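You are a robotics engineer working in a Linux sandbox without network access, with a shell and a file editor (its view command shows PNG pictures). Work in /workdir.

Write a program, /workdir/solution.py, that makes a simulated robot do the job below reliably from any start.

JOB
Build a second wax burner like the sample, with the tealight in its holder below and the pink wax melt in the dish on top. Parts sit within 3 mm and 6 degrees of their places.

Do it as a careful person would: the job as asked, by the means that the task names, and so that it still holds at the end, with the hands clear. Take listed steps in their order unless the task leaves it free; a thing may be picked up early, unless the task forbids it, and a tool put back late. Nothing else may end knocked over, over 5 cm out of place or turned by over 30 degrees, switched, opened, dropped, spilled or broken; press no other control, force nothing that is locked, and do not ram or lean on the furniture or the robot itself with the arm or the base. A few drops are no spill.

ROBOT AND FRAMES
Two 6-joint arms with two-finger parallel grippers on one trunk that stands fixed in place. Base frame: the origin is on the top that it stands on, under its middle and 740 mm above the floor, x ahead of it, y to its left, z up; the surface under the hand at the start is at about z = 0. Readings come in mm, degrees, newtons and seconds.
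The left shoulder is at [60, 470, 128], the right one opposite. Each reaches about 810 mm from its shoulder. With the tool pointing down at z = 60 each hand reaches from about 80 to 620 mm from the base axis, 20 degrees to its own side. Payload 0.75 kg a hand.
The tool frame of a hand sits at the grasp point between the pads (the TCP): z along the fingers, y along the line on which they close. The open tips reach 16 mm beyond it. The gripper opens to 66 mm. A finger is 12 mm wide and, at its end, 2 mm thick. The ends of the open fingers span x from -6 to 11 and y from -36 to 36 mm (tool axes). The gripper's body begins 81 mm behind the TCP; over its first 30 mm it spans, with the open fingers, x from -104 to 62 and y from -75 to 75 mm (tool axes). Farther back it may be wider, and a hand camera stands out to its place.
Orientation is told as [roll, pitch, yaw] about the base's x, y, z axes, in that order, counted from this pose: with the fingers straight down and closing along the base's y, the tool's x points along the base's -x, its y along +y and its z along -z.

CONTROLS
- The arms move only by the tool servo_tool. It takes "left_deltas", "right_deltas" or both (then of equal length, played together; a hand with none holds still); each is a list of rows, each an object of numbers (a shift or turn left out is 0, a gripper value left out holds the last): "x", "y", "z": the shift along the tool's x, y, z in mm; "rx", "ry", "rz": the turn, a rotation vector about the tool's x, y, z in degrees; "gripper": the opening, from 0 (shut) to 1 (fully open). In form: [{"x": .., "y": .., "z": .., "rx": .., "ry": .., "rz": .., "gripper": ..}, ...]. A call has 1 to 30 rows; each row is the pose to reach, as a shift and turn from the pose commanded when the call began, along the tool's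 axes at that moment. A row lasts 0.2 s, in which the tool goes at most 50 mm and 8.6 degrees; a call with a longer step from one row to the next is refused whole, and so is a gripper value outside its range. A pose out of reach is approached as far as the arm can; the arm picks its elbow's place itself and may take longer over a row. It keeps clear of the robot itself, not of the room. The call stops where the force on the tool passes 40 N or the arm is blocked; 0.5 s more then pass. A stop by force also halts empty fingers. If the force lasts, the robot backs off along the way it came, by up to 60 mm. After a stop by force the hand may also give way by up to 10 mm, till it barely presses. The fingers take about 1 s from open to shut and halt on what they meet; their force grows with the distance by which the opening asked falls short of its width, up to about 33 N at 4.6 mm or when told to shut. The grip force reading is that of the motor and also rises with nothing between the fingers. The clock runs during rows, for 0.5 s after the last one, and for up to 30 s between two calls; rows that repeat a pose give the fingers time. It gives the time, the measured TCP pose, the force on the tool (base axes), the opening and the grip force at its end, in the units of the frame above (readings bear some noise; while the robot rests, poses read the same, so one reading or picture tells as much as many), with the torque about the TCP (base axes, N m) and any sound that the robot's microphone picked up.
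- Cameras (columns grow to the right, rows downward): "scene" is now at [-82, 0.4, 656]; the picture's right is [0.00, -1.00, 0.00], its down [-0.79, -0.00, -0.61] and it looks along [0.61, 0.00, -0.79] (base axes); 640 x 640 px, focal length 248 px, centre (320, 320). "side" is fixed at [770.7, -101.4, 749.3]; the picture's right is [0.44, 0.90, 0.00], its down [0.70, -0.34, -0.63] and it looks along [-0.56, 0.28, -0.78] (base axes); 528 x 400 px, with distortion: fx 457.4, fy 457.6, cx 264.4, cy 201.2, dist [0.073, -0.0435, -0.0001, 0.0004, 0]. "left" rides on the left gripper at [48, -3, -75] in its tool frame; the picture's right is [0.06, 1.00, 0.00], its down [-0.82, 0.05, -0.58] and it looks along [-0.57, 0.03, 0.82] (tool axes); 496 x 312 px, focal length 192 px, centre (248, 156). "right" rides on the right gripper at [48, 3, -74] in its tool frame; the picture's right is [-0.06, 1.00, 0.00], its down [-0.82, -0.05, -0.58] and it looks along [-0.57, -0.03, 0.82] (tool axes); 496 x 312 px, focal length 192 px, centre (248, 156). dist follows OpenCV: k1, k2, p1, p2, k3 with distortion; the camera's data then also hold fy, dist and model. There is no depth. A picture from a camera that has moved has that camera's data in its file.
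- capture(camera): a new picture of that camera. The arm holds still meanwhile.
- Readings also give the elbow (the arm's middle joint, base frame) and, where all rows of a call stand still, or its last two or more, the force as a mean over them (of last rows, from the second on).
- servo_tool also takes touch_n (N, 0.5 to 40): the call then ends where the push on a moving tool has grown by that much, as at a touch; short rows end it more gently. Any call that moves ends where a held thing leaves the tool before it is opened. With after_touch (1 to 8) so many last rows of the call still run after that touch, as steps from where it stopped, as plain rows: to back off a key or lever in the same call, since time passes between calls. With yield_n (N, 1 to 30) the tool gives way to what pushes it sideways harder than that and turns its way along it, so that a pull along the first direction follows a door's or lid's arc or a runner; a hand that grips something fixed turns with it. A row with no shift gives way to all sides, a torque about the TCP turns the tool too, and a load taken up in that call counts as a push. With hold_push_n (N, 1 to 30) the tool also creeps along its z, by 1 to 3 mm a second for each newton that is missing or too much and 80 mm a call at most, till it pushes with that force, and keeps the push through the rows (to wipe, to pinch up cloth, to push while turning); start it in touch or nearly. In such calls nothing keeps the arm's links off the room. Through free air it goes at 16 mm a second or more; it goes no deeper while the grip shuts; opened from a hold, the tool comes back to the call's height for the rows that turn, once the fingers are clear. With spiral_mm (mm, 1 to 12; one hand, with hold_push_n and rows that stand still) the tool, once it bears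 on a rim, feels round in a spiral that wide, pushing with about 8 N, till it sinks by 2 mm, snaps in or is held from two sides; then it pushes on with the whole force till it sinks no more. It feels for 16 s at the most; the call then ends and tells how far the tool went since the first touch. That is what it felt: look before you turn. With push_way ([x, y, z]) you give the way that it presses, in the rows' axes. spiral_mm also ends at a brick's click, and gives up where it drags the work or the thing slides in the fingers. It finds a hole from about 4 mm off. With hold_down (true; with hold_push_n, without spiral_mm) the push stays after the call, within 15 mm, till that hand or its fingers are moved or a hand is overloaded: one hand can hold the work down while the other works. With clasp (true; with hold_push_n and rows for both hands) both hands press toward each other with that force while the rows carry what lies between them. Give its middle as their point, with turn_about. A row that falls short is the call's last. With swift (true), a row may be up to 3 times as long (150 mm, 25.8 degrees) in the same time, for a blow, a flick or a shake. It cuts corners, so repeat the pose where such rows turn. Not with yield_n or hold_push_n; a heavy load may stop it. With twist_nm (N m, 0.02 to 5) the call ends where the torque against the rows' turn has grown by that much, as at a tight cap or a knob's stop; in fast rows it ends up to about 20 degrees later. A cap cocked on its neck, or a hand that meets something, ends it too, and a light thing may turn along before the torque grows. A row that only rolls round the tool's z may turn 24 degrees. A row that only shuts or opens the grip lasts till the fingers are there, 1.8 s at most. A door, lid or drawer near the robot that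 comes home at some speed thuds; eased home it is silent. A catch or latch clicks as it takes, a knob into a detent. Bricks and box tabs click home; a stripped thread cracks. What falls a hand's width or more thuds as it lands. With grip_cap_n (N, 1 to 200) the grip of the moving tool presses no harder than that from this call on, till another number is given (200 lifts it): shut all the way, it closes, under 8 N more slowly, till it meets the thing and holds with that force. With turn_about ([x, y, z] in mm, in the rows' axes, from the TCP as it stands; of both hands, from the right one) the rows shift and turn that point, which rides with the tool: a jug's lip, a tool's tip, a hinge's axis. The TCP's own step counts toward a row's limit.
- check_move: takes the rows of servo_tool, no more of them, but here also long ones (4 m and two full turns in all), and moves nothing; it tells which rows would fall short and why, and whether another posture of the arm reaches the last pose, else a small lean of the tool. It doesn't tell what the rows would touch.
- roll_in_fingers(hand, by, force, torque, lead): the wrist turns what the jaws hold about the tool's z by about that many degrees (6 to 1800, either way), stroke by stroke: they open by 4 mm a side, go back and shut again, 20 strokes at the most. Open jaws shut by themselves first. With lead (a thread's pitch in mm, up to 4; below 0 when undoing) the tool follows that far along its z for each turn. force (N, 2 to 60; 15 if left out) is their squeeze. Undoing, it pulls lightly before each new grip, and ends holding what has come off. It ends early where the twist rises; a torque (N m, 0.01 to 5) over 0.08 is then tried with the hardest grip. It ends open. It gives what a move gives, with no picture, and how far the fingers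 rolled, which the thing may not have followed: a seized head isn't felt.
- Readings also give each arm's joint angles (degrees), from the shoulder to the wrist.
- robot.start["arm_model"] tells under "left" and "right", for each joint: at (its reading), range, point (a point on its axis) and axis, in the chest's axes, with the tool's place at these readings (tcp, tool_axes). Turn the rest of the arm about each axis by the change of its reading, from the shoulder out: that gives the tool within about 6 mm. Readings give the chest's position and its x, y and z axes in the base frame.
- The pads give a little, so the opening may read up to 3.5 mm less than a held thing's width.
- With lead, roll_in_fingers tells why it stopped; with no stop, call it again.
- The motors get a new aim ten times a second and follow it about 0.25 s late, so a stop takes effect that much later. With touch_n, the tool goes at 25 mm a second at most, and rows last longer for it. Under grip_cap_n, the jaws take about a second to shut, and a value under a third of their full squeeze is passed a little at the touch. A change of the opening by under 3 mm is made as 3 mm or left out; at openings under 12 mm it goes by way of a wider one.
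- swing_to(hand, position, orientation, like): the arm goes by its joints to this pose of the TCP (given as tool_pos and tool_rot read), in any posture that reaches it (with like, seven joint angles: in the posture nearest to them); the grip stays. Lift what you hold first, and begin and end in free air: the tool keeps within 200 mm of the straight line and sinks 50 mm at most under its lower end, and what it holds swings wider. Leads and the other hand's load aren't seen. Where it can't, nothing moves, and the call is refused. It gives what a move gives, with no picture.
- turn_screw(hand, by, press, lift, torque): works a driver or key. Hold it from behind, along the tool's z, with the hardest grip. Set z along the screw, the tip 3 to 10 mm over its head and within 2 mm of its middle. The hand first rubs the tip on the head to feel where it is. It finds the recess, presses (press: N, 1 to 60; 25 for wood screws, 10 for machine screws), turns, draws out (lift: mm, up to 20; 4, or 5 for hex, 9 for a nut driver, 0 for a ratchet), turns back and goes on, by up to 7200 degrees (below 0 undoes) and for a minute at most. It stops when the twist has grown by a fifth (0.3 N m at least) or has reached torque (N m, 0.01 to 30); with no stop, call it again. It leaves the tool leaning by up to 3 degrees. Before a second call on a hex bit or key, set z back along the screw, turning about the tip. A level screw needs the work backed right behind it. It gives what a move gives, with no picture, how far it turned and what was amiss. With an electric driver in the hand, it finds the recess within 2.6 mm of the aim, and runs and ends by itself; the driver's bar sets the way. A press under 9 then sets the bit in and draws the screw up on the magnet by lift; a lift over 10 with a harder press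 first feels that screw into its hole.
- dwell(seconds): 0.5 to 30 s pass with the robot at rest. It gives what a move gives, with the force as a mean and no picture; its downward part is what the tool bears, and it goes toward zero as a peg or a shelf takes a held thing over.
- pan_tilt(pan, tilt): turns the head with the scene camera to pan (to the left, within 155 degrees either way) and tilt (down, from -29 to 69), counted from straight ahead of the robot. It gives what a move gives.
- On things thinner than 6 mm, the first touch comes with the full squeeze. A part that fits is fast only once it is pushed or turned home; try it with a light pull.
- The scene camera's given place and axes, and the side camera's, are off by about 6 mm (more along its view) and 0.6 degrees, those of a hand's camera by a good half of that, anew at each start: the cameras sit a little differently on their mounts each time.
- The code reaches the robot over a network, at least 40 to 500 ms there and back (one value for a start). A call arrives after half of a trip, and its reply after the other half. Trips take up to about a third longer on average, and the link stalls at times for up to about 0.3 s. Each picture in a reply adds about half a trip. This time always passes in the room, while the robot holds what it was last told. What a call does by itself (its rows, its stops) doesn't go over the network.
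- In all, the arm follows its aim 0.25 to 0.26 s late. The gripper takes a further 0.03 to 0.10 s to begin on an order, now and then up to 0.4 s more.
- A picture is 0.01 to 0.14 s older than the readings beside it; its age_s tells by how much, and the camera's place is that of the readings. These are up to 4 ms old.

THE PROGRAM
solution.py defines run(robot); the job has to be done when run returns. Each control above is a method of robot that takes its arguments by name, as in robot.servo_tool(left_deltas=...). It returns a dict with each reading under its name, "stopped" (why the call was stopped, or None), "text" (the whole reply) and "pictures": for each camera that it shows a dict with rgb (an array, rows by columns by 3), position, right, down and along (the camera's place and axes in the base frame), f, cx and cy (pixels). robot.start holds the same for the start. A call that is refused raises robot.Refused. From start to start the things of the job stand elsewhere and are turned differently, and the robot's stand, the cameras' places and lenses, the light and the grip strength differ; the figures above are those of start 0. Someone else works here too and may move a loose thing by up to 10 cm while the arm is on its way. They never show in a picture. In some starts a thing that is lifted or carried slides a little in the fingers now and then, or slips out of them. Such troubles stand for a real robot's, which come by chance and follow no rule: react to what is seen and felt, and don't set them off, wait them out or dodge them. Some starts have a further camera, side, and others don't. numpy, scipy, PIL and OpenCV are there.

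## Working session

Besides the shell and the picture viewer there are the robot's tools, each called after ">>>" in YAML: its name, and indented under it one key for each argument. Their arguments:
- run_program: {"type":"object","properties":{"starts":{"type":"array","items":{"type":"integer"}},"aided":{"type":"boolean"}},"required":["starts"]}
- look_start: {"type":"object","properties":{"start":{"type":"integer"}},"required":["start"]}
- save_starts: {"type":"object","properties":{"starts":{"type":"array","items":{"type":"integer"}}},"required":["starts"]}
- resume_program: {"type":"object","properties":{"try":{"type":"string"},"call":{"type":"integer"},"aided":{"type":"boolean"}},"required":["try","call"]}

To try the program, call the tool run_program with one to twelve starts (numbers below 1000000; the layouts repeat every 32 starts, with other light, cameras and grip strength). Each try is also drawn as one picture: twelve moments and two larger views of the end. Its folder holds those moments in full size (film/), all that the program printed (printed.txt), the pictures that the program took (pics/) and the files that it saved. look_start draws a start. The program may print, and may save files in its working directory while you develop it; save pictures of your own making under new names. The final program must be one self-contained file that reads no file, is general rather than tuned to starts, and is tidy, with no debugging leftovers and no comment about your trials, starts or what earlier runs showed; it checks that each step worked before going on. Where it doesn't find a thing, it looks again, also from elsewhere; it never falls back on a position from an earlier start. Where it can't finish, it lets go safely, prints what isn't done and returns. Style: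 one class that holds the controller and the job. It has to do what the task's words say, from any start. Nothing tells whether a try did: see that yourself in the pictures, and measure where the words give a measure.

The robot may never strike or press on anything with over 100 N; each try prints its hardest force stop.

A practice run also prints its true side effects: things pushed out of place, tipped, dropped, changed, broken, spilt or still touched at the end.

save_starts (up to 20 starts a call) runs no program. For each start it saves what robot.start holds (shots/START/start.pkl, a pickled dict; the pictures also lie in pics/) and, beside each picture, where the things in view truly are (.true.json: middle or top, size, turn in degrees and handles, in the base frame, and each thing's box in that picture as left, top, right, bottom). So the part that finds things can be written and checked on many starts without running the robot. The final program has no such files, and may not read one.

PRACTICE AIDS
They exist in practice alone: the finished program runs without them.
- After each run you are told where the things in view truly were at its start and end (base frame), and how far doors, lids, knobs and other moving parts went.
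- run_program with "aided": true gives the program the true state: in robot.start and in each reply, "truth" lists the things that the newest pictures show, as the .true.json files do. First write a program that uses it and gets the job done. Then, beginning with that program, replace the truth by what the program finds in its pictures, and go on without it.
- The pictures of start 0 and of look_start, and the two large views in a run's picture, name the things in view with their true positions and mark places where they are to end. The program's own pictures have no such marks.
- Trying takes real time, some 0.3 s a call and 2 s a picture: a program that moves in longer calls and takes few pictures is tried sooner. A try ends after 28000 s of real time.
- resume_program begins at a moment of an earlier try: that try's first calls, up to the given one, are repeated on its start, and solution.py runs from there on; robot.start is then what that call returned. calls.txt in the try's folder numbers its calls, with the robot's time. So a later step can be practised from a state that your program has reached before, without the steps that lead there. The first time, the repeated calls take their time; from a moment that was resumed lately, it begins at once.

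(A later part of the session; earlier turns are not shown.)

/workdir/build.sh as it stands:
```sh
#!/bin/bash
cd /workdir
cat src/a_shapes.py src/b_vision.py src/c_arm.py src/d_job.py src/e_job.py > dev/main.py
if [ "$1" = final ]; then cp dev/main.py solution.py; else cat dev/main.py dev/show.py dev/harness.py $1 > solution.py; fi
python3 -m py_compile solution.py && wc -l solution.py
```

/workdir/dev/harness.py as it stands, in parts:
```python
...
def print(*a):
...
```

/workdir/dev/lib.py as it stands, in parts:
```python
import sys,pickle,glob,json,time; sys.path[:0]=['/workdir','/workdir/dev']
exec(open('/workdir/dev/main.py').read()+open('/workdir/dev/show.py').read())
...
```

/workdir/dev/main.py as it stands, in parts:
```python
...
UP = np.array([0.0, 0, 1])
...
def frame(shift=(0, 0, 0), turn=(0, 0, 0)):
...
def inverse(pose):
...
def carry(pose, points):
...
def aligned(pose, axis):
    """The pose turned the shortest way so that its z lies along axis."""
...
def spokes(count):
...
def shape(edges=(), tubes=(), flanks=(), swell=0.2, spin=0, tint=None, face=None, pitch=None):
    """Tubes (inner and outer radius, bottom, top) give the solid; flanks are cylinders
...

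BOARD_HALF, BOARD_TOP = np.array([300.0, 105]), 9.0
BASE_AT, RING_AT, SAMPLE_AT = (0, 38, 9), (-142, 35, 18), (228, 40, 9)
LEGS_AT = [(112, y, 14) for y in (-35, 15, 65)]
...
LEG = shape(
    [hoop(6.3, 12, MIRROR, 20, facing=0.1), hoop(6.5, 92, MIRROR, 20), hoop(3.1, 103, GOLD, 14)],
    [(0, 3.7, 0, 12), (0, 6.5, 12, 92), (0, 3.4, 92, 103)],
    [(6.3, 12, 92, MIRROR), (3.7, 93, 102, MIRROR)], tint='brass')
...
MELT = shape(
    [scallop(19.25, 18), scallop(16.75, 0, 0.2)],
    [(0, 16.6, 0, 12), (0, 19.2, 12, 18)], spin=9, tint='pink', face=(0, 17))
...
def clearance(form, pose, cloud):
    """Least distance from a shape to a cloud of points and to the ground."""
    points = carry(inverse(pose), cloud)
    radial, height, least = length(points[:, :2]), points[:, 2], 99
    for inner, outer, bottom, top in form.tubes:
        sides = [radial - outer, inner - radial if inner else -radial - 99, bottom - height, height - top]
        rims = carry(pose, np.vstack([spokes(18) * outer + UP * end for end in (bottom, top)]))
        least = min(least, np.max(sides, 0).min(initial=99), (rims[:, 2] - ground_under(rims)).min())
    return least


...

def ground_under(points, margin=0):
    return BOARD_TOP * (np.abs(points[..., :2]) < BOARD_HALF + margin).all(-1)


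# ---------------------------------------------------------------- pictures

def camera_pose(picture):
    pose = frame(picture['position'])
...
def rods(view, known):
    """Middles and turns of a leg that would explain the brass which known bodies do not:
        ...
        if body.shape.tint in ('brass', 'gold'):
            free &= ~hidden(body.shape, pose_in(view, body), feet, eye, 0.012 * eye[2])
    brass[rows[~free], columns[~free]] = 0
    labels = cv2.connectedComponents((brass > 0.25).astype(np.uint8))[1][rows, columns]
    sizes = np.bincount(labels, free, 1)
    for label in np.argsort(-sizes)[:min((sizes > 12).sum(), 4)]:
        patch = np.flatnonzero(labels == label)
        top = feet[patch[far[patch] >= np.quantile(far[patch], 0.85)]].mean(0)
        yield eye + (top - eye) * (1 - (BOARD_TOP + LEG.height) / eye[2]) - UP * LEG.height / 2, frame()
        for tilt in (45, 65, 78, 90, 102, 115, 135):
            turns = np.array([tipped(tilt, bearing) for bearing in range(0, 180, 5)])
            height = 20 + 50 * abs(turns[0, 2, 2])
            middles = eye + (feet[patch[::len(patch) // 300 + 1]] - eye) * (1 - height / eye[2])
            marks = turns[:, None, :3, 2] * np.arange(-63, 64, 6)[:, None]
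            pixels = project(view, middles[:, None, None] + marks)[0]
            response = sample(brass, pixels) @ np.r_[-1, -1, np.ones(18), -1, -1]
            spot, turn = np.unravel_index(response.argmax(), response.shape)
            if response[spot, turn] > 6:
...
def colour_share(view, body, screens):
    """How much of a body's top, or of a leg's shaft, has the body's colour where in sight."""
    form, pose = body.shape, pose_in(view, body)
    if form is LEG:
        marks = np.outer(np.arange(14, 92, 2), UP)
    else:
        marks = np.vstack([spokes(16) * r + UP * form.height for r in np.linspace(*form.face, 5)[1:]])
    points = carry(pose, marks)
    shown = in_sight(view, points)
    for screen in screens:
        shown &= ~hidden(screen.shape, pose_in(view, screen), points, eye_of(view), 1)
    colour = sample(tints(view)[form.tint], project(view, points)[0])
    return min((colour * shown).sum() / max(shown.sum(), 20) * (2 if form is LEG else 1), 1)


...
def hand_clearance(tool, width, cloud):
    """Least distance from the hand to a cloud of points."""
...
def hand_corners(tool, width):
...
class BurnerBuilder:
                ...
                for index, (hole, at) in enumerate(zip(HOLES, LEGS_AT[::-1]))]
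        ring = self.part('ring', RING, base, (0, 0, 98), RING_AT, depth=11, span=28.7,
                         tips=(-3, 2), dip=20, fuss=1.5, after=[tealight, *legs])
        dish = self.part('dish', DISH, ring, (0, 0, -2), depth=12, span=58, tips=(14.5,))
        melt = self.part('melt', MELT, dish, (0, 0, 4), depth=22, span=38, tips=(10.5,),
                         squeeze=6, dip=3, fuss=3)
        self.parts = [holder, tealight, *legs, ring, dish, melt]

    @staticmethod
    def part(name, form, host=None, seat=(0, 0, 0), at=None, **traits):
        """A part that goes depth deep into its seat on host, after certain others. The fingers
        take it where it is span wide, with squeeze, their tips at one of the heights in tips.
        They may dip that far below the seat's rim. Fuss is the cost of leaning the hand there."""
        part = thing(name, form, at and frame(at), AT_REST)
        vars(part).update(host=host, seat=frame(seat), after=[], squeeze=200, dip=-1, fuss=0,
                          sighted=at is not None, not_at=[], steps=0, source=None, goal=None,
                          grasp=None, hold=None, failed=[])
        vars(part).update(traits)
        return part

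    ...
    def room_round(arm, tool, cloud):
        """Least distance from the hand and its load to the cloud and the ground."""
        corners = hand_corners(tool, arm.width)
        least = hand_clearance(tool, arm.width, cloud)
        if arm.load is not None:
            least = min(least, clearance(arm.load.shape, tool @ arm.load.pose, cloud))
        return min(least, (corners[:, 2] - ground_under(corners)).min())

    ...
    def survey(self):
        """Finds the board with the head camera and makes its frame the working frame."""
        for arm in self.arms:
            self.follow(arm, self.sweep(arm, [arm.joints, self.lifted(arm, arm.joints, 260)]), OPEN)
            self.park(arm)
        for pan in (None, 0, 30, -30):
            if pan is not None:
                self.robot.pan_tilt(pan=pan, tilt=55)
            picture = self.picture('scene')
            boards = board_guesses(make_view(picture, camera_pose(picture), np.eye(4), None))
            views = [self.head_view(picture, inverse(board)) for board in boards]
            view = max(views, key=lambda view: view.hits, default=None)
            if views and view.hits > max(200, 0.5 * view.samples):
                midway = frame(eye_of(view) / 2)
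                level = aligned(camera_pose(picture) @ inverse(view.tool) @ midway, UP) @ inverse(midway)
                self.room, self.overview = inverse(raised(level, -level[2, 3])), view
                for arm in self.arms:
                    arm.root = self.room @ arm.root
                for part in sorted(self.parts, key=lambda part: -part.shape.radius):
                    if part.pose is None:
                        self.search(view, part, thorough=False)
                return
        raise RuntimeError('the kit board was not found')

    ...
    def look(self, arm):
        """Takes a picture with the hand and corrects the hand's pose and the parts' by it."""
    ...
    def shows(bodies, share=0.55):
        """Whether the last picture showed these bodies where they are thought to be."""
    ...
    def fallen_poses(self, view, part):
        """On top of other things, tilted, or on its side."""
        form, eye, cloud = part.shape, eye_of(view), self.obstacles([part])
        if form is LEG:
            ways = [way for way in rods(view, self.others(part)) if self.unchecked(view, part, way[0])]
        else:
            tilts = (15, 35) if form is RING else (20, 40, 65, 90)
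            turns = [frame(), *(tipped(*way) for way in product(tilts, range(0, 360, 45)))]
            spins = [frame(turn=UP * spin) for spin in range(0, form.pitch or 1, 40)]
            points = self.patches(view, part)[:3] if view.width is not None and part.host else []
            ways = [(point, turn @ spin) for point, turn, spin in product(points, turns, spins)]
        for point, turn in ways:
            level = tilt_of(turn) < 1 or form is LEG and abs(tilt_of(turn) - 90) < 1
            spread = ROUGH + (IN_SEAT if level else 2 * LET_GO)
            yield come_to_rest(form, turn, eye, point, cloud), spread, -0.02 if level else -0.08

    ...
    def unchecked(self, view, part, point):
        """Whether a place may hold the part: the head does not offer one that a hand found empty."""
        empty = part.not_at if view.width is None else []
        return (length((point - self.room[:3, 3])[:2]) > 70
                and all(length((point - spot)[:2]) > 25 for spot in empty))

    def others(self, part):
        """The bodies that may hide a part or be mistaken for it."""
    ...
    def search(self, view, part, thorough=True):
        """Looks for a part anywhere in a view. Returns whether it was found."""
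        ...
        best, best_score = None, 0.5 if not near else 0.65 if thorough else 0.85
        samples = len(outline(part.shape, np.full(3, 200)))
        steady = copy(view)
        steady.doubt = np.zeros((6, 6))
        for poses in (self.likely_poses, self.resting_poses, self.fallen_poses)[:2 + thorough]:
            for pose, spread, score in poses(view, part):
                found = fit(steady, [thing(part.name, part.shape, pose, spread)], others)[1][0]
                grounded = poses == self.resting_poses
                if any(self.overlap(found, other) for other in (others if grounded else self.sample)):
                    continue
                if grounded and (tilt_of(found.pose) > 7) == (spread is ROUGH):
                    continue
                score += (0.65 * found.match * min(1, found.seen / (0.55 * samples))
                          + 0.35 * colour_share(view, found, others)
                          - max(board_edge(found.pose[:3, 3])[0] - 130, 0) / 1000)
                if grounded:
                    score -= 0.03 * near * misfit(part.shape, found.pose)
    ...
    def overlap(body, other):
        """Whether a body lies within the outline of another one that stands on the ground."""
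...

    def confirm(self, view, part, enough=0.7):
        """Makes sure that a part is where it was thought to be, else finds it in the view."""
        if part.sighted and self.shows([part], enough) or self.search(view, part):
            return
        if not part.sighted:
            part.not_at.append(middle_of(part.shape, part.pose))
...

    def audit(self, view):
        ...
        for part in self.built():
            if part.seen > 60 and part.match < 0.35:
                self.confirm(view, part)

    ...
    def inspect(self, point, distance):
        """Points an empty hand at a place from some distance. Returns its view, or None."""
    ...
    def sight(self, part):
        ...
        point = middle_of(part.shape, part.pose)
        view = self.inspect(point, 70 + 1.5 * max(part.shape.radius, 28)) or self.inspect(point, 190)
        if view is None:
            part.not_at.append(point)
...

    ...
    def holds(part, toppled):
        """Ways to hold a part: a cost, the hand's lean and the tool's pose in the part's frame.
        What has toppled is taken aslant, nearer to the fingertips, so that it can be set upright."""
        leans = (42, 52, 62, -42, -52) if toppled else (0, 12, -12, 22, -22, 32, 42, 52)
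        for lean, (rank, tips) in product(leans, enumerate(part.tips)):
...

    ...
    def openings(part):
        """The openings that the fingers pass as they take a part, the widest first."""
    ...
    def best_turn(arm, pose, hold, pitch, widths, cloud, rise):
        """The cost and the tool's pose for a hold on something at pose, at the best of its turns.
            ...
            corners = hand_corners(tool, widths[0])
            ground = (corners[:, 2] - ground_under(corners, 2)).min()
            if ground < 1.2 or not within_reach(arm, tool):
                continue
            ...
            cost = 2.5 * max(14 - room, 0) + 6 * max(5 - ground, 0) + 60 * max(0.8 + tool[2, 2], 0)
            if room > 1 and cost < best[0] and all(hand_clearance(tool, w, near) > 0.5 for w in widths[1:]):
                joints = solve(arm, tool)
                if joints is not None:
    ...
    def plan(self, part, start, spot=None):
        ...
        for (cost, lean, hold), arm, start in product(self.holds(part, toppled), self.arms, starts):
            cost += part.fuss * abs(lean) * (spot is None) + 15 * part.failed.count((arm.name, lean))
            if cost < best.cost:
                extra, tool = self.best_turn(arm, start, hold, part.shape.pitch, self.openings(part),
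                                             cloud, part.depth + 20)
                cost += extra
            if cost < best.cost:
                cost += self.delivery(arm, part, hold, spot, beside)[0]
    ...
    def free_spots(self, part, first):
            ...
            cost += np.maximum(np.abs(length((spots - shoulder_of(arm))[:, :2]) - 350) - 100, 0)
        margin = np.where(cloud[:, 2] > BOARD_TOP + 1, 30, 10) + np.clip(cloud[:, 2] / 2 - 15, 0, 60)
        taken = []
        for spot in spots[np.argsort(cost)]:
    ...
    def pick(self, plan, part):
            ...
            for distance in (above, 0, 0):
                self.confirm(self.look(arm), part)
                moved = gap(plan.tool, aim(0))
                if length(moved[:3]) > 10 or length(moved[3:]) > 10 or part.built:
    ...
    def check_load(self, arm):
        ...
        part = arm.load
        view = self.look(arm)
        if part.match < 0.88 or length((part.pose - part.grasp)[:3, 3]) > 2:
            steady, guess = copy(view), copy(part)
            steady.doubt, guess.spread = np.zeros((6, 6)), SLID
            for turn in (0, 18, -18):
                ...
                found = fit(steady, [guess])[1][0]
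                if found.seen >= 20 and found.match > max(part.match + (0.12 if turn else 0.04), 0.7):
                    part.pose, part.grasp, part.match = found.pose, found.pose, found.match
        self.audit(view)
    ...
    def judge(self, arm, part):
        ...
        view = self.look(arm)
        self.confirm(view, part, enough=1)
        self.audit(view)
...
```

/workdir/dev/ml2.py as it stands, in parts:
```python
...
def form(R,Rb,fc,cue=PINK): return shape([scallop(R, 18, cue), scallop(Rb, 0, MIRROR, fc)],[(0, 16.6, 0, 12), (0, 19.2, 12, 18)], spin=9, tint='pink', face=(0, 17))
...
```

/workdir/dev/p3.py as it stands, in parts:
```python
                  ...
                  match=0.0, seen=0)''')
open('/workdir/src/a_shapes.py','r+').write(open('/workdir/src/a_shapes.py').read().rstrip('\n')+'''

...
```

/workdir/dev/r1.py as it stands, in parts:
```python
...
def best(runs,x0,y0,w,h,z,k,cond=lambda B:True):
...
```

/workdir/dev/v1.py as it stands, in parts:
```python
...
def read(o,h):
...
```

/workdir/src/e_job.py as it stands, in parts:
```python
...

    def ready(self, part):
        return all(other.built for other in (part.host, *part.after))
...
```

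```bash
cd /workdir; cat dev/ed.py; cp -r src src_v2; cat > /tmp/e1.py <<'E'
import sys; sys.path.insert(0,'/workdir/dev')
def sub(f,a,b):
    p='/workdir/src/'+f; s=open(p).read(); assert s.count(a)==1,(f,a,s.count(a)); open(p,'w').write(s.replace(a,b))
sub('e_job.py','''    def confirm(self, view, part, enough=0.7):
        """Makes sure that a part is where it was thought to be, else finds it in the view."""
        if part.sighted and self.shows([part], enough) or self.search(view, part):
            return
''','''    def refind(self, view, part):
        """Finds a part anew in a view that ought to show it, else counts it as lost."""
        if self.search(view, part):
            return
''')
sub('e_job.py','''part.match < 0.35:
                self.confirm(view, part)''','''part.match < 0.35:
                self.refind(view, part)''')
sub('e_job.py','''thorough=False)
        self.confirm(view, part)''','''thorough=False)
        self.refind(view, part)''')
sub('e_job.py','''                self.confirm(self.look(arm), part)
''','''                view = self.look(arm)
                if not self.shows([part], 0.7):
                    self.refind(view, part)
''')
sub('e_job.py','self.confirm(view, part, enough=1)','self.refind(view, part)')
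sub('e_job.py','''    @staticmethod
    def seat_of(part):
        return aligned(part.host.pose, UP) @ part.seat
''','''    def seat_of(self, part):
        """A part's place on its host. The melt has play there, and goes nearer to the base's axis."""
        inward = (self.base.pose - part.host.pose)[:3, 3] * [1, 1, 0]
        return frame(0.6 * inward * (part.shape is MELT)) @ aligned(part.host.pose, UP) @ part.seat
''')
sub('a_shapes.py','''BOARD_HALF, BOARD_TOP = np.array([300.0, 105]), 9.0
''','''# The kit's design: the board, where it is laid out for each part, and the holes for the legs.
BOARD_HALF, BOARD_TOP = np.array([300.0, 105]), 9.0
''')
E
python /tmp/e1.py && ./build.sh && awk 'length>100{print FILENAME": "FNR": "length}' src/*.py; python -m pyflakes dev/main.py 2>&1 | head; python -m pycodestyle --max-line-length=100 dev/main.py 2>&1 | head
```

```text
def sub(f,*pairs):
    p='/workdir/'+f; s=open(p).read()
    for a,b in zip(pairs[::2],pairs[1::2]):
        assert s.count(a)==1,(s.count(a),a)
        s=s.replace(a,b)
    open(p,'w').write(s)
def between(f,a,b,new):
    p='/workdir/'+f; s=open(p).read(); assert s.count(a)==1,(s.count(a),a); i=s.index(a); j=s.index(b,i+1) if b else len(s)
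    open(p,'w').write(s[:i]+new+s[j:])
1764 solution.py
src/a_shapes.py: 282: 106
src/a_shapes.py: 284: 101
src/b_vision.py: 295: 104
src/b_vision.py: 315: 102
src/e_job.py: 27: 105
src/e_job.py: 133: 103
src/e_job.py: 150: 101
src/e_job.py: 171: 102
src/e_job.py: 273: 101
src/e_job.py: 309: 101
src/e_job.py: 345: 108
src/e_job.py: 354: 102
src/e_job.py: 383: 101
src/e_job.py: 385: 101
src/e_job.py: 405: 101
src/e_job.py: 498: 102
python3.13: No module named pyflakes
python3.13: No module named pycodestyle
```

```bash
cd /workdir; cat > /tmp/e2.py <<'E'
import sys; sys.path.insert(0,'/workdir/dev')
from ed import sub
sub('src/a_shapes.py',
'''        sides = [radial - outer, inner - radial if inner else -radial - 99, bottom - height, height - top]
        rims = carry(pose, np.vstack([spokes(18) * outer + UP * end for end in (bottom, top)]))
        least = min(least, np.max(sides, 0).min(initial=99), (rims[:, 2] - ground_under(rims)).min())
''','''        sides = [radial - outer, (inner or -99) - radial, bottom - height, height - top]
        rims = carry(pose, np.vstack([spokes(18) * outer + UP * end for end in (bottom, top)]))
        least = min(least, np.max(sides, 0).min(initial=99), height_over_ground(rims))
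''',
'''def ground_under(points, margin=0):
    return BOARD_TOP * (np.abs(points[..., :2]) < BOARD_HALF + margin).all(-1)
''','''def ground_under(points, margin=0):
    return BOARD_TOP * (np.abs(points[..., :2]) < BOARD_HALF + margin).all(-1)


def height_over_ground(points, margin=0):
    return (points[:, 2] - ground_under(points, margin)).min()
''')
sub('src/d_job.py',
'''        corners = hand_corners(tool, arm.width)
        least = hand_clearance''','''        least = hand_clearance''',
'''(corners[:, 2] - ground_under(corners)).min())''','''height_over_ground(hand_corners(tool, arm.width)))''')
sub('src/b_vision.py',
'''        yield eye + (top - eye) * (1 - (BOARD_TOP + LEG.height) / eye[2]) - UP * LEG.height / 2, frame()
''','''        top = eye + (top - eye) * (1 - (BOARD_TOP + LEG.height) / eye[2])
        yield top - UP * LEG.height / 2, frame()
''',
'''        marks = np.vstack([spokes(16) * r + UP * form.height for r in np.linspace(*form.face, 5)[1:]])
''','''        radii = np.linspace(*form.face, 5)[1:]
        marks = np.vstack([spokes(16) * radius + UP * form.height for radius in radii])
''')
sub('src/e_job.py',
'''                level = aligned(camera_pose(picture) @ inverse(view.tool) @ midway, UP) @ inverse(midway)
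''','''                board = camera_pose(picture) @ inverse(view.tool)
                level = aligned(board @ midway, UP) @ inverse(midway)
''',
'''            ways = [way for way in rods(view, self.others(part)) if self.unchecked(view, part, way[0])]
''','''            ways = [(point, turn) for point, turn in rods(view, self.others(part))
                    if self.unchecked(view, part, point)]
''',
'''        """Whether a place may hold the part: the head does not offer one that a hand found empty."""
''','''        """Whether a place may hold the part: the head offers none that a hand found empty."""
''',
'''                if any(self.overlap(found, other) for other in (others if grounded else self.sample)):
''','''                apart_from = others if grounded else self.sample
                if any(self.overlap(found, other) for other in apart_from):
''',
'''        view = self.inspect(point, 70 + 1.5 * max(part.shape.radius, 28)) or self.inspect(point, 190)
''','''        close = 70 + 1.5 * max(part.shape.radius, 28)
        view = self.inspect(point, close) or self.inspect(point, 190)
''',
'''        What has toppled is taken aslant, nearer to the fingertips, so that it can be set upright."""
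''','''        What has toppled is taken aslant, near the fingertips, so that it can be set upright."""
''',
'''            ground = (corners[:, 2] - ground_under(corners, 2)).min()
''','''            ground = height_over_ground(corners, 2)
''',
'''            if room > 1 and cost < best[0] and all(hand_clearance(tool, w, near) > 0.5 for w in widths[1:]):
''','''            if (room > 1 and cost < best[0]
                    and all(hand_clearance(tool, width, near) > 0.5 for width in widths[1:])):
''',
'''        """A part's place on its host. The melt has play there, and goes nearer to the base's axis."""
''','''        """A part's place on its host. The melt has play there and goes toward the base's axis."""
''',
'''            cost += part.fuss * abs(lean) * (spot is None) + 15 * part.failed.count((arm.name, lean))
            if cost < best.cost:
                extra, tool = self.best_turn(arm, start, hold, part.shape.pitch, self.openings(part),
                                             cloud, part.depth + 20)
''','''            cost += part.fuss * abs(lean) * (spot is None)
            cost += 15 * part.failed.count((arm.name, lean))
            if cost < best.cost:
                extra, tool = self.best_turn(arm, start, hold, part.shape.pitch,
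                                             self.openings(part), cloud, part.depth + 20)
''',
'''        margin = np.where(cloud[:, 2] > BOARD_TOP + 1, 30, 10) + np.clip(cloud[:, 2] / 2 - 15, 0, 60)
''','''        heights = cloud[:, 2]
        margin = np.where(heights > BOARD_TOP + 1, 30, 10) + np.clip(heights / 2 - 15, 0, 60)
''',
'''                if found.seen >= 20 and found.match > max(part.match + (0.12 if turn else 0.04), 0.7):
''','''                better = part.match + (0.12 if turn else 0.04)
                if found.seen >= 20 and found.match > max(better, 0.7):
''')
E
python /tmp/e2.py && ./build.sh && awk 'length>100{print FILENAME": "FNR": "length}' src/*.py; cat > dev/unused.py <<'E'
import ast,re,collections
s=open('/workdir/dev/main.py').read(); t=ast.parse(s)
names=collections.Counter(re.findall(r'[A-Za-z_]\w*',s))
for n in ast.walk(t):
    if isinstance(n,ast.FunctionDef):
        if names[n.name]<2: print('unused fn',n.name)
        seg=ast.get_source_segment(s,n); c=collections.Counter(x.id for x in ast.walk(n) if isinstance(x,ast.Name) and isinstance(x.ctx,ast.Load))
        for x in ast.walk(n):
            if isinstance(x,ast.Name) and isinstance(x.ctx,ast.Store) and not c[x.id] and x.id!='_': print('unused local',n.name,x.id)
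        for a in n.args.args:
            if not c[a.arg]: print('unused arg',n.name,a.arg)
for n in t.body:
    if isinstance(n,ast.Assign):
        for x in ast.walk(n.targets[0]):
            if isinstance(x,ast.Name) and names[x.id]<2: print('unused const',x.id)
for k in set(re.findall(r'(\w+)=',s)):
    if names[k]<2: print('kw once',k)
E
python dev/unused.py
```

```text
1777 solution.py
unused fn __init__
unused arg ready self
kw once touch_n
kw once rcond
kw once borderValue
kw once grip_cap_n
kw once indexing
```

```bash
cd /workdir; python - <<'E'
import sys; sys.path.insert(0,'dev')
from ed import sub
sub('src/e_job.py','''    def ready(self, part):''','''    @staticmethod
    def ready(part):''')
E
./build.sh
```

```text
1778 solution.py
```

>>> run_program:
  starts: [32,33,35,36,40,41,42,45,46,47,54,56]
  aided: true

```text
start 32: the program ran to its end; ended at 400 s after 247 calls; force stops 0; side effects: none; picture: runs/018_start32/film.png
truly, at the start (base frame, mm): burner base middle [368.0, 184.0, 18.0], turned 86.0 degrees; brass leg middle [448.0, 291.0, 65.0], turned 86.0 degrees; brass leg middle [398.0, 294.0, 65.0], turned 86.0 degrees; brass leg middle [348.0, 297.0, 65.0], turned 86.0 degrees; tealight holder middle [465.0, 120.0, 18.0], turned 86.0 degrees; white tealight middle [377.0, -91.0, 21.0], turned 53.0 degrees; burner ring middle [363.0, 42.0, 23.0], turned 86.0 degrees; melt dish middle [251.0, -108.0, 13.0], turned -75.0 degrees; pink wax melt middle [452.0, -67.0, 18.0], turned -41.0 degrees; sample burner middle [380.0, 412.0, 70.0], turned 86.0 degrees; teal kit board middle [406.0, 182.0, 15.0], turned 86.0 degrees
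truly, at the end (base frame, mm): burner base middle [369.0, 184.0, 18.0], turned 86.0 degrees; brass leg middle [392.0, 219.0, 67.0], turned 56.0 degrees; brass leg middle [388.0, 147.0, 67.0], turned 71.0 degrees; brass leg middle [327.0, 187.0, 67.0], turned 72.0 degrees; tealight holder middle [369.0, 183.0, 31.0], turned 69.0 degrees; white tealight middle [370.0, 183.0, 38.0], turned 68.0 degrees; burner ring middle [369.0, 185.0, 112.0], turned 86.0 degrees; melt dish middle [369.0, 185.0, 118.0], turned -45.0 degrees; pink wax melt middle [368.0, 185.0, 118.0], turned 27.0 degrees; sample burner middle [380.0, 412.0, 70.0], turned 86.0 degrees; purple t-shirt middle [334.0, -502.0, 33.0], its own corners (two of the hem, then the upper outer ends) [[361.0, -458.0, 35.0], [370.0, -481.0, 1.0], [328.0, -542.0, 1.0], [310.0, -385.0, 11.0]], the middle of its top edge [272.0, -495.0, 2.0], 18% lying open; teal kit board middle [406.0, 182.0, 15.0], turned 86.0 degrees; red tape gun middle [196.0, 729.0, 29.0], turned 100.0 degrees
[16]the holder lies otherwise than was thought | [247]The burner is built. calls 247 time 399.6 cpu 43

start 33: the program ran to its end; ended at 497 s after 283 calls; force stops 0; side effects: none; picture: runs/018_start33/film.png
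truly, at the start (base frame, mm): burner base middle [365.0, 172.0, 18.0], turned 81.0 degrees; brass leg middle [455.0, 270.0, 65.0], turned 81.0 degrees; brass leg middle [406.0, 278.0, 65.0], turned 81.0 degrees; brass leg middle [356.0, 287.0, 65.0], turned 81.0 degrees; tealight holder middle [454.0, 98.0, 18.0], turned 81.0 degrees; white tealight middle [451.0, -109.0, 21.0], turned -117.0 degrees; burner ring middle [345.0, 31.0, 23.0], turned 81.0 degrees; melt dish middle [270.0, -105.0, 22.0], turned -86.0 degrees; pink wax melt middle [388.0, -103.0, 18.0], turned -123.0 degrees; sample burner middle [399.0, 397.0, 70.0], turned 81.0 degrees; teal kit board middle [402.0, 166.0, 15.0], turned 81.0 degrees
truly, at the end (base frame, mm): burner base middle [365.0, 172.0, 18.0], turned 81.0 degrees; brass leg middle [391.0, 204.0, 67.0], turned 95.0 degrees; brass leg middle [379.0, 133.0, 67.0], turned 65.0 degrees; brass leg middle [323.0, 179.0, 67.0], turned 65.0 degrees; tealight holder middle [364.0, 172.0, 31.0], turned 80.0 degrees; white tealight middle [364.0, 172.0, 38.0], turned -28.0 degrees; burner ring middle [365.0, 171.0, 112.0], turned 80.0 degrees; melt dish middle [365.0, 171.0, 118.0], turned -56.0 degrees; pink wax melt middle [364.0, 171.0, 118.0], turned -39.0 degrees; purple t-shirt middle [334.0, -502.0, 33.0], its own corners (two of the hem, then the upper outer ends) [[361.0, -458.0, 35.0], [370.0, -481.0, 1.0], [328.0, -542.0, 1.0], [310.0, -385.0, 11.0]], the middle of its top edge [272.0, -495.0, 2.0], 18% lying open; sample burner middle [399.0, 397.0, 70.0], turned 81.0 degrees; red tape gun middle [196.0, 729.0, 29.0], turned 100.0 degrees; teal kit board middle [402.0, 165.0, 15.0], turned 81.0 degrees
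[283]The burner is built. calls 283 time 497.2 cpu 45

start 35: the program ran to its end; ended at 349 s after 229 calls; force stops 0; side effects: none; picture: runs/018_start35/film.png
truly, at the start (base frame, mm): burner base middle [348.0, 211.0, 18.0], turned 85.0 degrees; brass leg middle [431.0, 316.0, 65.0], turned 85.0 degrees; brass leg middle [382.0, 321.0, 65.0], turned 85.0 degrees; brass leg middle [332.0, 325.0, 65.0], turned 85.0 degrees; tealight holder middle [443.0, 144.0, 18.0], turned 85.0 degrees; white tealight middle [449.0, -94.0, 21.0], turned 57.0 degrees; burner ring middle [338.0, 70.0, 23.0], turned 85.0 degrees; melt dish middle [286.0, -65.0, 22.0], turned 119.0 degrees; pink wax melt middle [481.0, 34.0, 16.0], turned -135.0 degrees; purple t-shirt middle [335.0, -502.0, 33.0], its own corners (two of the hem, then the upper outer ends) [[361.0, -458.0, 35.0], [370.0, -481.0, 1.0], [328.0, -542.0, 1.0], [310.0, -385.0, 11.0]], the middle of its top edge [272.0, -495.0, 2.0], 18% lying open; sample burner middle [368.0, 439.0, 70.0], turned 85.0 degrees; teal kit board middle [386.0, 208.0, 15.0], turned 85.0 degrees
truly, at the end (base frame, mm): burner base middle [348.0, 212.0, 18.0], turned 85.0 degrees; brass leg middle [373.0, 246.0, 67.0], turned 100.0 degrees; brass leg middle [366.0, 174.0, 67.0], turned 70.0 degrees; brass leg middle [307.0, 216.0, 67.0], turned 55.0 degrees; tealight holder middle [348.0, 212.0, 31.0], turned 84.0 degrees; white tealight middle [349.0, 213.0, 38.0], turned 86.0 degrees; burner ring middle [348.0, 211.0, 112.0], turned 85.0 degrees; melt dish middle [348.0, 211.0, 118.0], turned -173.0 degrees; pink wax melt middle [347.0, 211.0, 118.0], turned 25.0 degrees; sample burner middle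 [368.0, 439.0, 70.0], turned 85.0 degrees; purple t-shirt middle [335.0, -502.0, 33.0], its own corners (two of the hem, then the upper outer ends) [[361.0, -458.0, 35.0], [370.0, -481.0, 1.0], [328.0, -542.0, 1.0], [310.0, -385.0, 11.0]], the middle of its top edge [272.0, -495.0, 2.0], 18% lying open; teal kit board middle [386.0, 208.0, 15.0], turned 85.0 degrees; red tape gun middle [196.0, 729.0, 29.0], turned 100.0 degrees
[229]The burner is built. calls 229 time 348.6 cpu 37

start 36: the program ran to its end; ended at 332 s after 214 calls; force stops 0; side effects: none; picture: runs/018_start36/film.png
truly, at the start (base frame, mm): burner base middle [369.0, 185.0, 18.0], turned 87.0 degrees; brass leg middle [448.0, 293.0, 65.0], turned 87.0 degrees; brass leg middle [398.0, 295.0, 65.0], turned 87.0 degrees; brass leg middle [348.0, 298.0, 65.0], turned 87.0 degrees; tealight holder middle [466.0, 122.0, 18.0], turned 87.0 degrees; white tealight middle [518.0, 27.0, 17.0], turned 77.0 degrees; burner ring middle [365.0, 43.0, 23.0], turned 87.0 degrees; melt dish middle [300.0, -134.0, 18.0], turned 76.0 degrees; pink wax melt middle [245.0, 23.0, 9.0], turned -97.0 degrees; purple t-shirt middle [335.0, -502.0, 33.0], its own corners (two of the hem, then the upper outer ends) [[361.0, -458.0, 35.0], [370.0, -481.0, 1.0], [328.0, -542.0, 1.0], [310.0, -385.0, 11.0]], the middle of its top edge [272.0, -495.0, 2.0], 18% lying open; sample burner middle [379.0, 412.0, 70.0], turned 87.0 degrees; teal kit board middle [407.0, 183.0, 15.0], turned 87.0 degrees
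truly, at the end (base frame, mm): burner base middle [369.0, 185.0, 18.0], turned 87.0 degrees; brass leg middle [392.0, 220.0, 67.0], turned 56.0 degrees; brass leg middle [388.0, 148.0, 67.0], turned 72.0 degrees; brass leg middle [328.0, 187.0, 67.0], turned 72.0 degrees; tealight holder middle [369.0, 184.0, 31.0], turned 89.0 degrees; white tealight middle [370.0, 184.0, 38.0], turned 106.0 degrees; burner ring middle [369.0, 185.0, 112.0], turned 87.0 degrees; melt dish middle [369.0, 185.0, 118.0], turned 92.0 degrees; pink wax melt middle [370.0, 185.0, 118.0], turned -78.0 degrees; sample burner middle [379.0, 412.0, 70.0], turned 87.0 degrees; purple t-shirt middle [335.0, -502.0, 33.0], its own corners (two of the hem, then the upper outer ends) [[361.0, -458.0, 35.0], [370.0, -481.0, 1.0], [328.0, -542.0, 1.0], [310.0, -385.0, 11.0]], the middle of its top edge [272.0, -495.0, 2.0], 18% lying open; teal kit board middle [407.0, 183.0, 15.0], turned 87.0 degrees; red tape gun middle [196.0, 729.0, 29.0], turned 100.0 degrees
[214]The burner is built. calls 214 time 331.5 cpu 33

start 40: the program ran to its end; ended at 426 s after 265 calls; force stops 0; side effects: none; picture: runs/018_start40/film.png
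truly, at the start (base frame, mm): burner base middle [387.0, 193.0, 18.0], turned 84.0 degrees; brass leg middle [470.0, 297.0, 65.0], turned 84.0 degrees; brass leg middle [421.0, 302.0, 65.0], turned 84.0 degrees; brass leg middle [371.0, 307.0, 65.0], turned 84.0 degrees; tealight holder middle [480.0, 125.0, 18.0], turned 84.0 degrees; white tealight middle [279.0, -39.0, 16.0], turned -24.0 degrees; burner ring middle [376.0, 51.0, 23.0], turned 84.0 degrees; melt dish middle [521.0, -62.0, 18.0], turned 80.0 degrees; pink wax melt middle [347.0, -101.0, 18.0], turned -172.0 degrees; sample burner middle [407.0, 420.0, 70.0], turned 84.0 degrees; teal kit board middle [425.0, 189.0, 15.0], turned 84.0 degrees
truly, at the end (base frame, mm): burner base middle [387.0, 193.0, 18.0], turned 84.0 degrees; brass leg middle [412.0, 227.0, 67.0], turned 98.0 degrees; brass leg middle [404.0, 155.0, 67.0], turned 69.0 degrees; brass leg middle [345.0, 198.0, 67.0], turned 55.0 degrees; tealight holder middle [387.0, 194.0, 31.0], turned 84.0 degrees; white tealight middle [387.0, 194.0, 38.0], turned -55.0 degrees; burner ring middle [387.0, 193.0, 112.0], turned 84.0 degrees; melt dish middle [387.0, 194.0, 118.0], turned -176.0 degrees; pink wax melt middle [386.0, 195.0, 118.0], turned -112.0 degrees; sample burner middle [407.0, 420.0, 70.0], turned 84.0 degrees; purple t-shirt middle [334.0, -502.0, 33.0], its own corners (two of the hem, then the upper outer ends) [[361.0, -458.0, 35.0], [370.0, -481.0, 1.0], [328.0, -542.0, 1.0], [310.0, -385.0, 11.0]], the middle of its top edge [272.0, -495.0, 2.0], 18% lying open; teal kit board middle [425.0, 189.0, 15.0], turned 84.0 degrees; red tape gun middle [196.0, 729.0, 29.0], turned 100.0 degrees
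[265]The burner is built. calls 265 time 426.0 cpu 43

start 41: the program ran to its end; ended at 387 s after 245 calls; force stops 0; side effects: none; picture: runs/018_start41/film.png
truly, at the start (base frame, mm): burner base middle [343.0, 235.0, 18.0], turned 92.0 degrees; brass leg middle [412.0, 350.0, 65.0], turned 92.0 degrees; brass leg middle [362.0, 348.0, 65.0], turned 92.0 degrees; brass leg middle [312.0, 346.0, 65.0], turned 92.0 degrees; tealight holder middle [507.0, 31.0, 14.0], turned -115.0 degrees; white tealight middle [452.0, 99.0, 21.0], turned 92.0 degrees; burner ring middle [351.0, 93.0, 23.0], turned 92.0 degrees; melt dish middle [301.0, -26.0, 22.0], turned 156.0 degrees; pink wax melt middle [450.0, -70.0, 15.0], turned -167.0 degrees; teal kit board middle [381.0, 236.0, 15.0], turned 92.0 degrees; sample burner middle [334.0, 463.0, 70.0], turned 92.0 degrees
truly, at the end (base frame, mm): burner base middle [344.0, 235.0, 18.0], turned 92.0 degrees; brass leg middle [363.0, 272.0, 67.0], turned 47.0 degrees; brass leg middle [366.0, 199.0, 67.0], turned 77.0 degrees; brass leg middle [302.0, 233.0, 67.0], turned 78.0 degrees; tealight holder middle [343.0, 235.0, 31.0], turned -81.0 degrees; white tealight middle [343.0, 234.0, 38.0], turned 78.0 degrees; burner ring middle [344.0, 235.0, 112.0], turned 92.0 degrees; melt dish middle [344.0, 235.0, 118.0], turned 168.0 degrees; pink wax melt middle [343.0, 235.0, 118.0], turned -148.0 degrees; sample burner middle [334.0, 463.0, 70.0], turned 92.0 degrees; purple t-shirt middle [334.0, -502.0, 33.0], its own corners (two of the hem, then the upper outer ends) [[361.0, -458.0, 35.0], [370.0, -481.0, 1.0], [328.0, -542.0, 1.0], [310.0, -385.0, 11.0]], the middle of its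 top edge [272.0, -495.0, 2.0], 18% lying open; teal kit board middle [381.0, 236.0, 15.0], turned 92.0 degrees; red tape gun middle [196.0, 729.0, 29.0], turned 100.0 degrees
[245]The burner is built. calls 245 time 386.7 cpu 42

start 42: the program ran to its end; ended at 451 s after 249 calls; force stops 0; side effects: none; picture: runs/018_start42/film.png
truly, at the start (base frame, mm): burner base middle [395.0, 196.0, 18.0], turned 87.0 degrees; brass leg middle [473.0, 304.0, 65.0], turned 87.0 degrees; brass leg middle [423.0, 307.0, 65.0], turned 87.0 degrees; brass leg middle [373.0, 309.0, 65.0], turned 87.0 degrees; tealight holder middle [492.0, 133.0, 18.0], turned 87.0 degrees; white tealight middle [519.0, -10.0, 21.0], turned -162.0 degrees; burner ring middle [391.0, 54.0, 23.0], turned 87.0 degrees; melt dish middle [430.0, -82.0, 22.0], turned -71.0 degrees; pink wax melt middle [520.0, -80.0, 18.0], turned 18.0 degrees; purple t-shirt middle [335.0, -502.0, 33.0], its own corners (two of the hem, then the upper outer ends) [[361.0, -458.0, 35.0], [370.0, -481.0, 1.0], [328.0, -542.0, 1.0], [310.0, -385.0, 11.0]], the middle of its top edge [272.0, -495.0, 2.0], 18% lying open; sample burner middle [404.0, 424.0, 70.0], turned 87.0 degrees; teal kit board middle [433.0, 194.0, 15.0], turned 87.0 degrees
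truly, at the end (base frame, mm): burner base middle [394.0, 197.0, 18.0], turned 87.0 degrees; brass leg middle [417.0, 232.0, 67.0], turned 101.0 degrees; brass leg middle [414.0, 159.0, 67.0], turned 72.0 degrees; brass leg middle [353.0, 199.0, 67.0], turned 72.0 degrees; tealight holder middle [394.0, 197.0, 31.0], turned 87.0 degrees; white tealight middle [394.0, 197.0, 38.0], turned -133.0 degrees; burner ring middle [395.0, 197.0, 112.0], turned 87.0 degrees; melt dish middle [394.0, 197.0, 118.0], turned -27.0 degrees; pink wax melt middle [394.0, 197.0, 118.0], turned 87.0 degrees; sample burner middle [404.0, 424.0, 70.0], turned 87.0 degrees; purple t-shirt middle [335.0, -502.0, 33.0], its own corners (two of the hem, then the upper outer ends) [[361.0, -458.0, 35.0], [370.0, -481.0, 1.0], [328.0, -542.0, 1.0], [310.0, -385.0, 11.0]], the middle of its top edge [272.0, -495.0, 2.0], 18% lying open; teal kit board middle [433.0, 194.0, 15.0], turned 87.0 degrees; red tape gun middle [196.0, 729.0, 29.0], turned 100.0 degrees
[249]The burner is built. calls 249 time 450.9 cpu 44

start 45: the program ran to its end; ended at 489 s after 284 calls; force stops 0; side effects: none; picture: runs/018_start45/film.png
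truly, at the start (base frame, mm): burner base middle [379.0, 155.0, 18.0], turned 91.0 degrees; brass leg middle [449.0, 268.0, 65.0], turned 91.0 degrees; brass leg middle [399.0, 267.0, 65.0], turned 91.0 degrees; brass leg middle [349.0, 266.0, 65.0], turned 91.0 degrees; tealight holder middle [254.0, 316.0, 9.0], turned -44.0 degrees; white tealight middle [489.0, 38.0, 21.0], turned -75.0 degrees; burner ring middle [385.0, 13.0, 23.0], turned 91.0 degrees; melt dish middle [490.0, -140.0, 22.0], turned -144.0 degrees; pink wax melt middle [525.0, -50.0, 18.0], turned 86.0 degrees; purple t-shirt middle [334.0, -502.0, 33.0], its own corners (two of the hem, then the upper outer ends) [[361.0, -458.0, 35.0], [370.0, -481.0, 1.0], [328.0, -542.0, 1.0], [310.0, -385.0, 11.0]], the middle of its top edge [272.0, -495.0, 2.0], 18% lying open; sample burner middle [372.0, 383.0, 70.0], turned 91.0 degrees; teal kit board middle [417.0, 156.0, 15.0], turned 91.0 degrees
truly, at the end (base frame, mm): burner base middle [379.0, 155.0, 18.0], turned 91.0 degrees; brass leg middle [399.0, 191.0, 67.0], turned 60.0 degrees; brass leg middle [401.0, 119.0, 67.0], turned 76.0 degrees; brass leg middle [337.0, 154.0, 67.0], turned 77.0 degrees; tealight holder middle [378.0, 154.0, 31.0], turned 31.0 degrees; white tealight middle [378.0, 155.0, 38.0], turned -91.0 degrees; burner ring middle [379.0, 154.0, 112.0], turned -149.0 degrees; melt dish middle [380.0, 155.0, 118.0], turned -70.0 degrees; pink wax melt middle [378.0, 156.0, 118.0], turned 151.0 degrees; sample burner middle [372.0, 383.0, 70.0], turned 91.0 degrees; purple t-shirt middle [334.0, -502.0, 33.0], its own corners (two of the hem, then the upper outer ends) [[361.0, -458.0, 35.0], [370.0, -481.0,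 1.0], [328.0, -542.0, 1.0], [310.0, -385.0, 11.0]], the middle of its top edge [272.0, -495.0, 2.0], 18% lying open; red tape gun middle [196.0, 729.0, 29.0], turned 100.0 degrees; teal kit board middle [417.0, 156.0, 15.0], turned 91.0 degrees
[284]The burner is built. calls 284 time 488.6 cpu 44

start 46: the program ran to its end; ended at 422 s after 253 calls; force stops 0; side effects: none; picture: runs/018_start46/film.png
truly, at the start (base frame, mm): burner base middle [386.0, 190.0, 18.0], turned 84.0 degrees; brass leg middle [471.0, 293.0, 65.0], turned 84.0 degrees; brass leg middle [421.0, 299.0, 65.0], turned 84.0 degrees; brass leg middle [371.0, 304.0, 65.0], turned 84.0 degrees; tealight holder middle [507.0, -114.0, 15.0], turned 102.0 degrees; white tealight middle [498.0, 231.0, 21.0], turned 171.0 degrees; burner ring middle [374.0, 48.0, 23.0], turned 84.0 degrees; melt dish middle [508.0, 8.0, 22.0], turned -162.0 degrees; pink wax melt middle [246.0, -62.0, 9.0], turned 2.0 degrees; teal kit board middle [424.0, 186.0, 15.0], turned 84.0 degrees; sample burner middle [409.0, 417.0, 70.0], turned 84.0 degrees
truly, at the end (base frame, mm): burner base middle [386.0, 190.0, 18.0], turned 84.0 degrees; brass leg middle [411.0, 224.0, 67.0], turned 98.0 degrees; brass leg middle [403.0, 151.0, 67.0], turned 69.0 degrees; brass leg middle [345.0, 194.0, 67.0], turned 68.0 degrees; tealight holder middle [386.0, 189.0, 31.0], turned 178.0 degrees; white tealight middle [385.0, 189.0, 38.0], turned 155.0 degrees; burner ring middle [386.0, 190.0, 112.0], turned 84.0 degrees; melt dish middle [386.0, 190.0, 118.0], turned -118.0 degrees; pink wax melt middle [386.0, 190.0, 118.0], turned 9.0 degrees; sample burner middle [409.0, 417.0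, 70.0], turned 84.0 degrees; purple t-shirt middle [334.0, -502.0, 33.0], its own corners (two of the hem, then the upper outer ends) [[361.0, -458.0, 35.0], [370.0, -481.0, 1.0], [328.0, -542.0, 1.0], [310.0, -385.0, 11.0]], the middle of its top edge [272.0, -495.0, 2.0], 18% lying open; teal kit board middle [424.0, 186.0, 15.0], turned 84.0 degrees; red tape gun middle [196.0, 729.0, 29.0], turned 100.0 degrees
[253]The burner is built. calls 253 time 422.2 cpu 39

start 47: the program ran to its end; ended at 479 s after 284 calls; force stops 0; side effects: none; picture: runs/018_start47/film.png
truly, at the start (base frame, mm): burner base middle [369.0, 185.0, 18.0], turned 86.0 degrees; brass leg middle [449.0, 292.0, 65.0], turned 86.0 degrees; brass leg middle [399.0, 295.0, 65.0], turned 86.0 degrees; brass leg middle [349.0, 298.0, 65.0], turned 86.0 degrees; tealight holder middle [475.0, -48.0, 18.0], turned 88.0 degrees; white tealight middle [468.0, -129.0, 18.0], turned -132.0 degrees; burner ring middle [363.0, 43.0, 23.0], turned 86.0 degrees; melt dish middle [247.0, 51.0, 13.0], turned 85.0 degrees; pink wax melt middle [346.0, -149.0, 9.0], turned -83.0 degrees; teal kit board middle [407.0, 182.0, 15.0], turned 86.0 degrees; sample burner middle [381.0, 412.0, 70.0], turned 86.0 degrees
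truly, at the end (base frame, mm): burner base middle [369.0, 185.0, 18.0], turned 86.0 degrees; brass leg middle [392.0, 219.0, 67.0], turned 40.0 degrees; brass leg middle [388.0, 147.0, 67.0], turned 71.0 degrees; brass leg middle [327.0, 187.0, 67.0], turned 72.0 degrees; tealight holder middle [369.0, 185.0, 31.0], turned 90.0 degrees; white tealight middle [368.0, 185.0, 38.0], turned -27.0 degrees; burner ring middle [370.0, 185.0, 112.0], turned 86.0 degrees; melt dish middle [369.0, 185.0, 118.0], turned 100.0 degrees; pink wax melt middle [369.0, 186.0, 118.0], turned -49.0 degrees; sample burner middle [382.0, 412.0, 70.0], turned 86.0 degrees; purple t-shirt middle [335.0, -502.0, 33.0], its own corners (two of the hem, then the upper outer ends) [[361.0, -458.0, 35.0], [370.0, -481.0, 1.0], [328.0, -542.0, 1.0], [310.0, -385.0, 11.0]], the middle of its top edge [272.0, -495.0, 2.0], 18% lying open; teal kit board middle [407.0, 182.0, 15.0], turned 86.0 degrees; red tape gun middle [196.0, 729.0, 29.0], turned 100.0 degrees
[34]the holder slipped out of the fingers | [64]the tealight lies otherwise than was thought | [284]The burner is built. calls 284 time 478.7 cpu 49

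start 54: the program ran to its end; ended at 554 s after 301 calls; force stops 0; side effects: none; picture: runs/018_start54/film.png
truly, at the start (base frame, mm): burner base middle [363.0, 155.0, 18.0], turned 88.0 degrees; brass leg middle [440.0, 265.0, 65.0], turned 88.0 degrees; brass leg middle [390.0, 266.0, 65.0], turned 88.0 degrees; brass leg middle [340.0, 268.0, 65.0], turned 88.0 degrees; tealight holder middle [510.0, -126.0, 14.0], turned -8.0 degrees; white tealight middle [467.0, 59.0, 21.0], turned 8.0 degrees; burner ring middle [361.0, 13.0, 23.0], turned 88.0 degrees; melt dish middle [245.0, -146.0, 13.0], turned -138.0 degrees; pink wax melt middle [372.0, -120.0, 18.0], turned -112.0 degrees; sample burner middle [369.0, 383.0, 70.0], turned 88.0 degrees; teal kit board middle [401.0, 154.0, 15.0], turned 88.0 degrees
truly, at the end (base frame, mm): burner base middle [364.0, 156.0, 18.0], turned 88.0 degrees; brass leg middle [387.0, 191.0, 67.0], turned 57.0 degrees; brass leg middle [384.0, 119.0, 67.0], turned 73.0 degrees; brass leg middle [322.0, 157.0, 67.0], turned 73.0 degrees; tealight holder middle [365.0, 156.0, 31.0], turned 48.0 degrees; white tealight middle [365.0, 156.0, 38.0], turned 10.0 degrees; burner ring middle [364.0, 155.0, 112.0], turned 88.0 degrees; melt dish middle [364.0, 155.0, 118.0], turned -120.0 degrees; pink wax melt middle [364.0, 155.0, 118.0], turned -48.0 degrees; sample burner middle [369.0, 383.0, 70.0], turned 88.0 degrees; purple t-shirt middle [334.0, -502.0, 33.0], its own corners (two of the hem, then the upper outer ends) [[361.0, -458.0, 35.0], [370.0, -481.0, 1.0], [328.0, -542.0, 1.0], [310.0, -385.0, 11.0]], the middle of its top edge [272.0, -495.0, 2.0], 18% lying open; red tape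 gun middle [196.0, 729.0, 29.0], turned 100.0 degrees; teal kit board middle [401.0, 154.0, 15.0], turned 88.0 degrees
[165]the ring slipped out of the fingers | [210]the dish slipped out of the fingers | [301]The burner is built. calls 301 time 553.6 cpu 50

start 56: the program ran to its end; ended at 464 s after 273 calls; force stops 0; side effects: none; picture: runs/018_start56/film.png
truly, at the start (base frame, mm): burner base middle [378.0, 163.0, 18.0], turned 88.0 degrees; brass leg middle [455.0, 272.0, 65.0], turned 88.0 degrees; brass leg middle [405.0, 274.0, 65.0], turned 88.0 degrees; brass leg middle [355.0, 276.0, 65.0], turned 88.0 degrees; tealight holder middle [253.0, 274.0, 9.0], turned -35.0 degrees; white tealight middle [499.0, -42.0, 21.0], turned 30.0 degrees; burner ring middle [376.0, 21.0, 23.0], turned 88.0 degrees; melt dish middle [492.0, -150.0, 20.0], turned -109.0 degrees; pink wax melt middle [388.0, -85.0, 18.0], turned 167.0 degrees; sample burner middle [384.0, 391.0, 70.0], turned 88.0 degrees; teal kit board middle [416.0, 162.0, 15.0], turned 88.0 degrees
truly, at the end (base frame, mm): burner base middle [378.0, 163.0, 18.0], turned 88.0 degrees; brass leg middle [401.0, 198.0, 67.0], turned 58.0 degrees; brass leg middle [398.0, 126.0, 67.0], turned 68.0 degrees; brass leg middle [336.0, 164.0, 67.0], turned 74.0 degrees; tealight holder middle [379.0, 163.0, 31.0], turned -35.0 degrees; white tealight middle [380.0, 163.0, 38.0], turned 61.0 degrees; burner ring middle [379.0, 163.0, 112.0], turned -152.0 degrees; melt dish middle [379.0, 163.0, 118.0], turned -10.0 degrees; pink wax melt middle [378.0, 163.0, 118.0], turned -122.0 degrees; sample burner middle [384.0, 391.0, 70.0], turned 88.0 degrees; purple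 t-shirt middle [334.0, -502.0, 33.0], its own corners (two of the hem, then the upper outer ends) [[361.0, -458.0, 35.0], [370.0, -481.0, 1.0], [328.0, -542.0, 1.0], [310.0, -385.0, 11.0]], the middle of its top edge [272.0, -495.0, 2.0], 18% lying open; teal kit board middle [416.0, 162.0, 15.0], turned 88.0 degrees; red tape gun middle [196.0, 729.0, 29.0], turned 100.0 degrees
[273]The burner is built. calls 273 time 463.5 cpu 42
```

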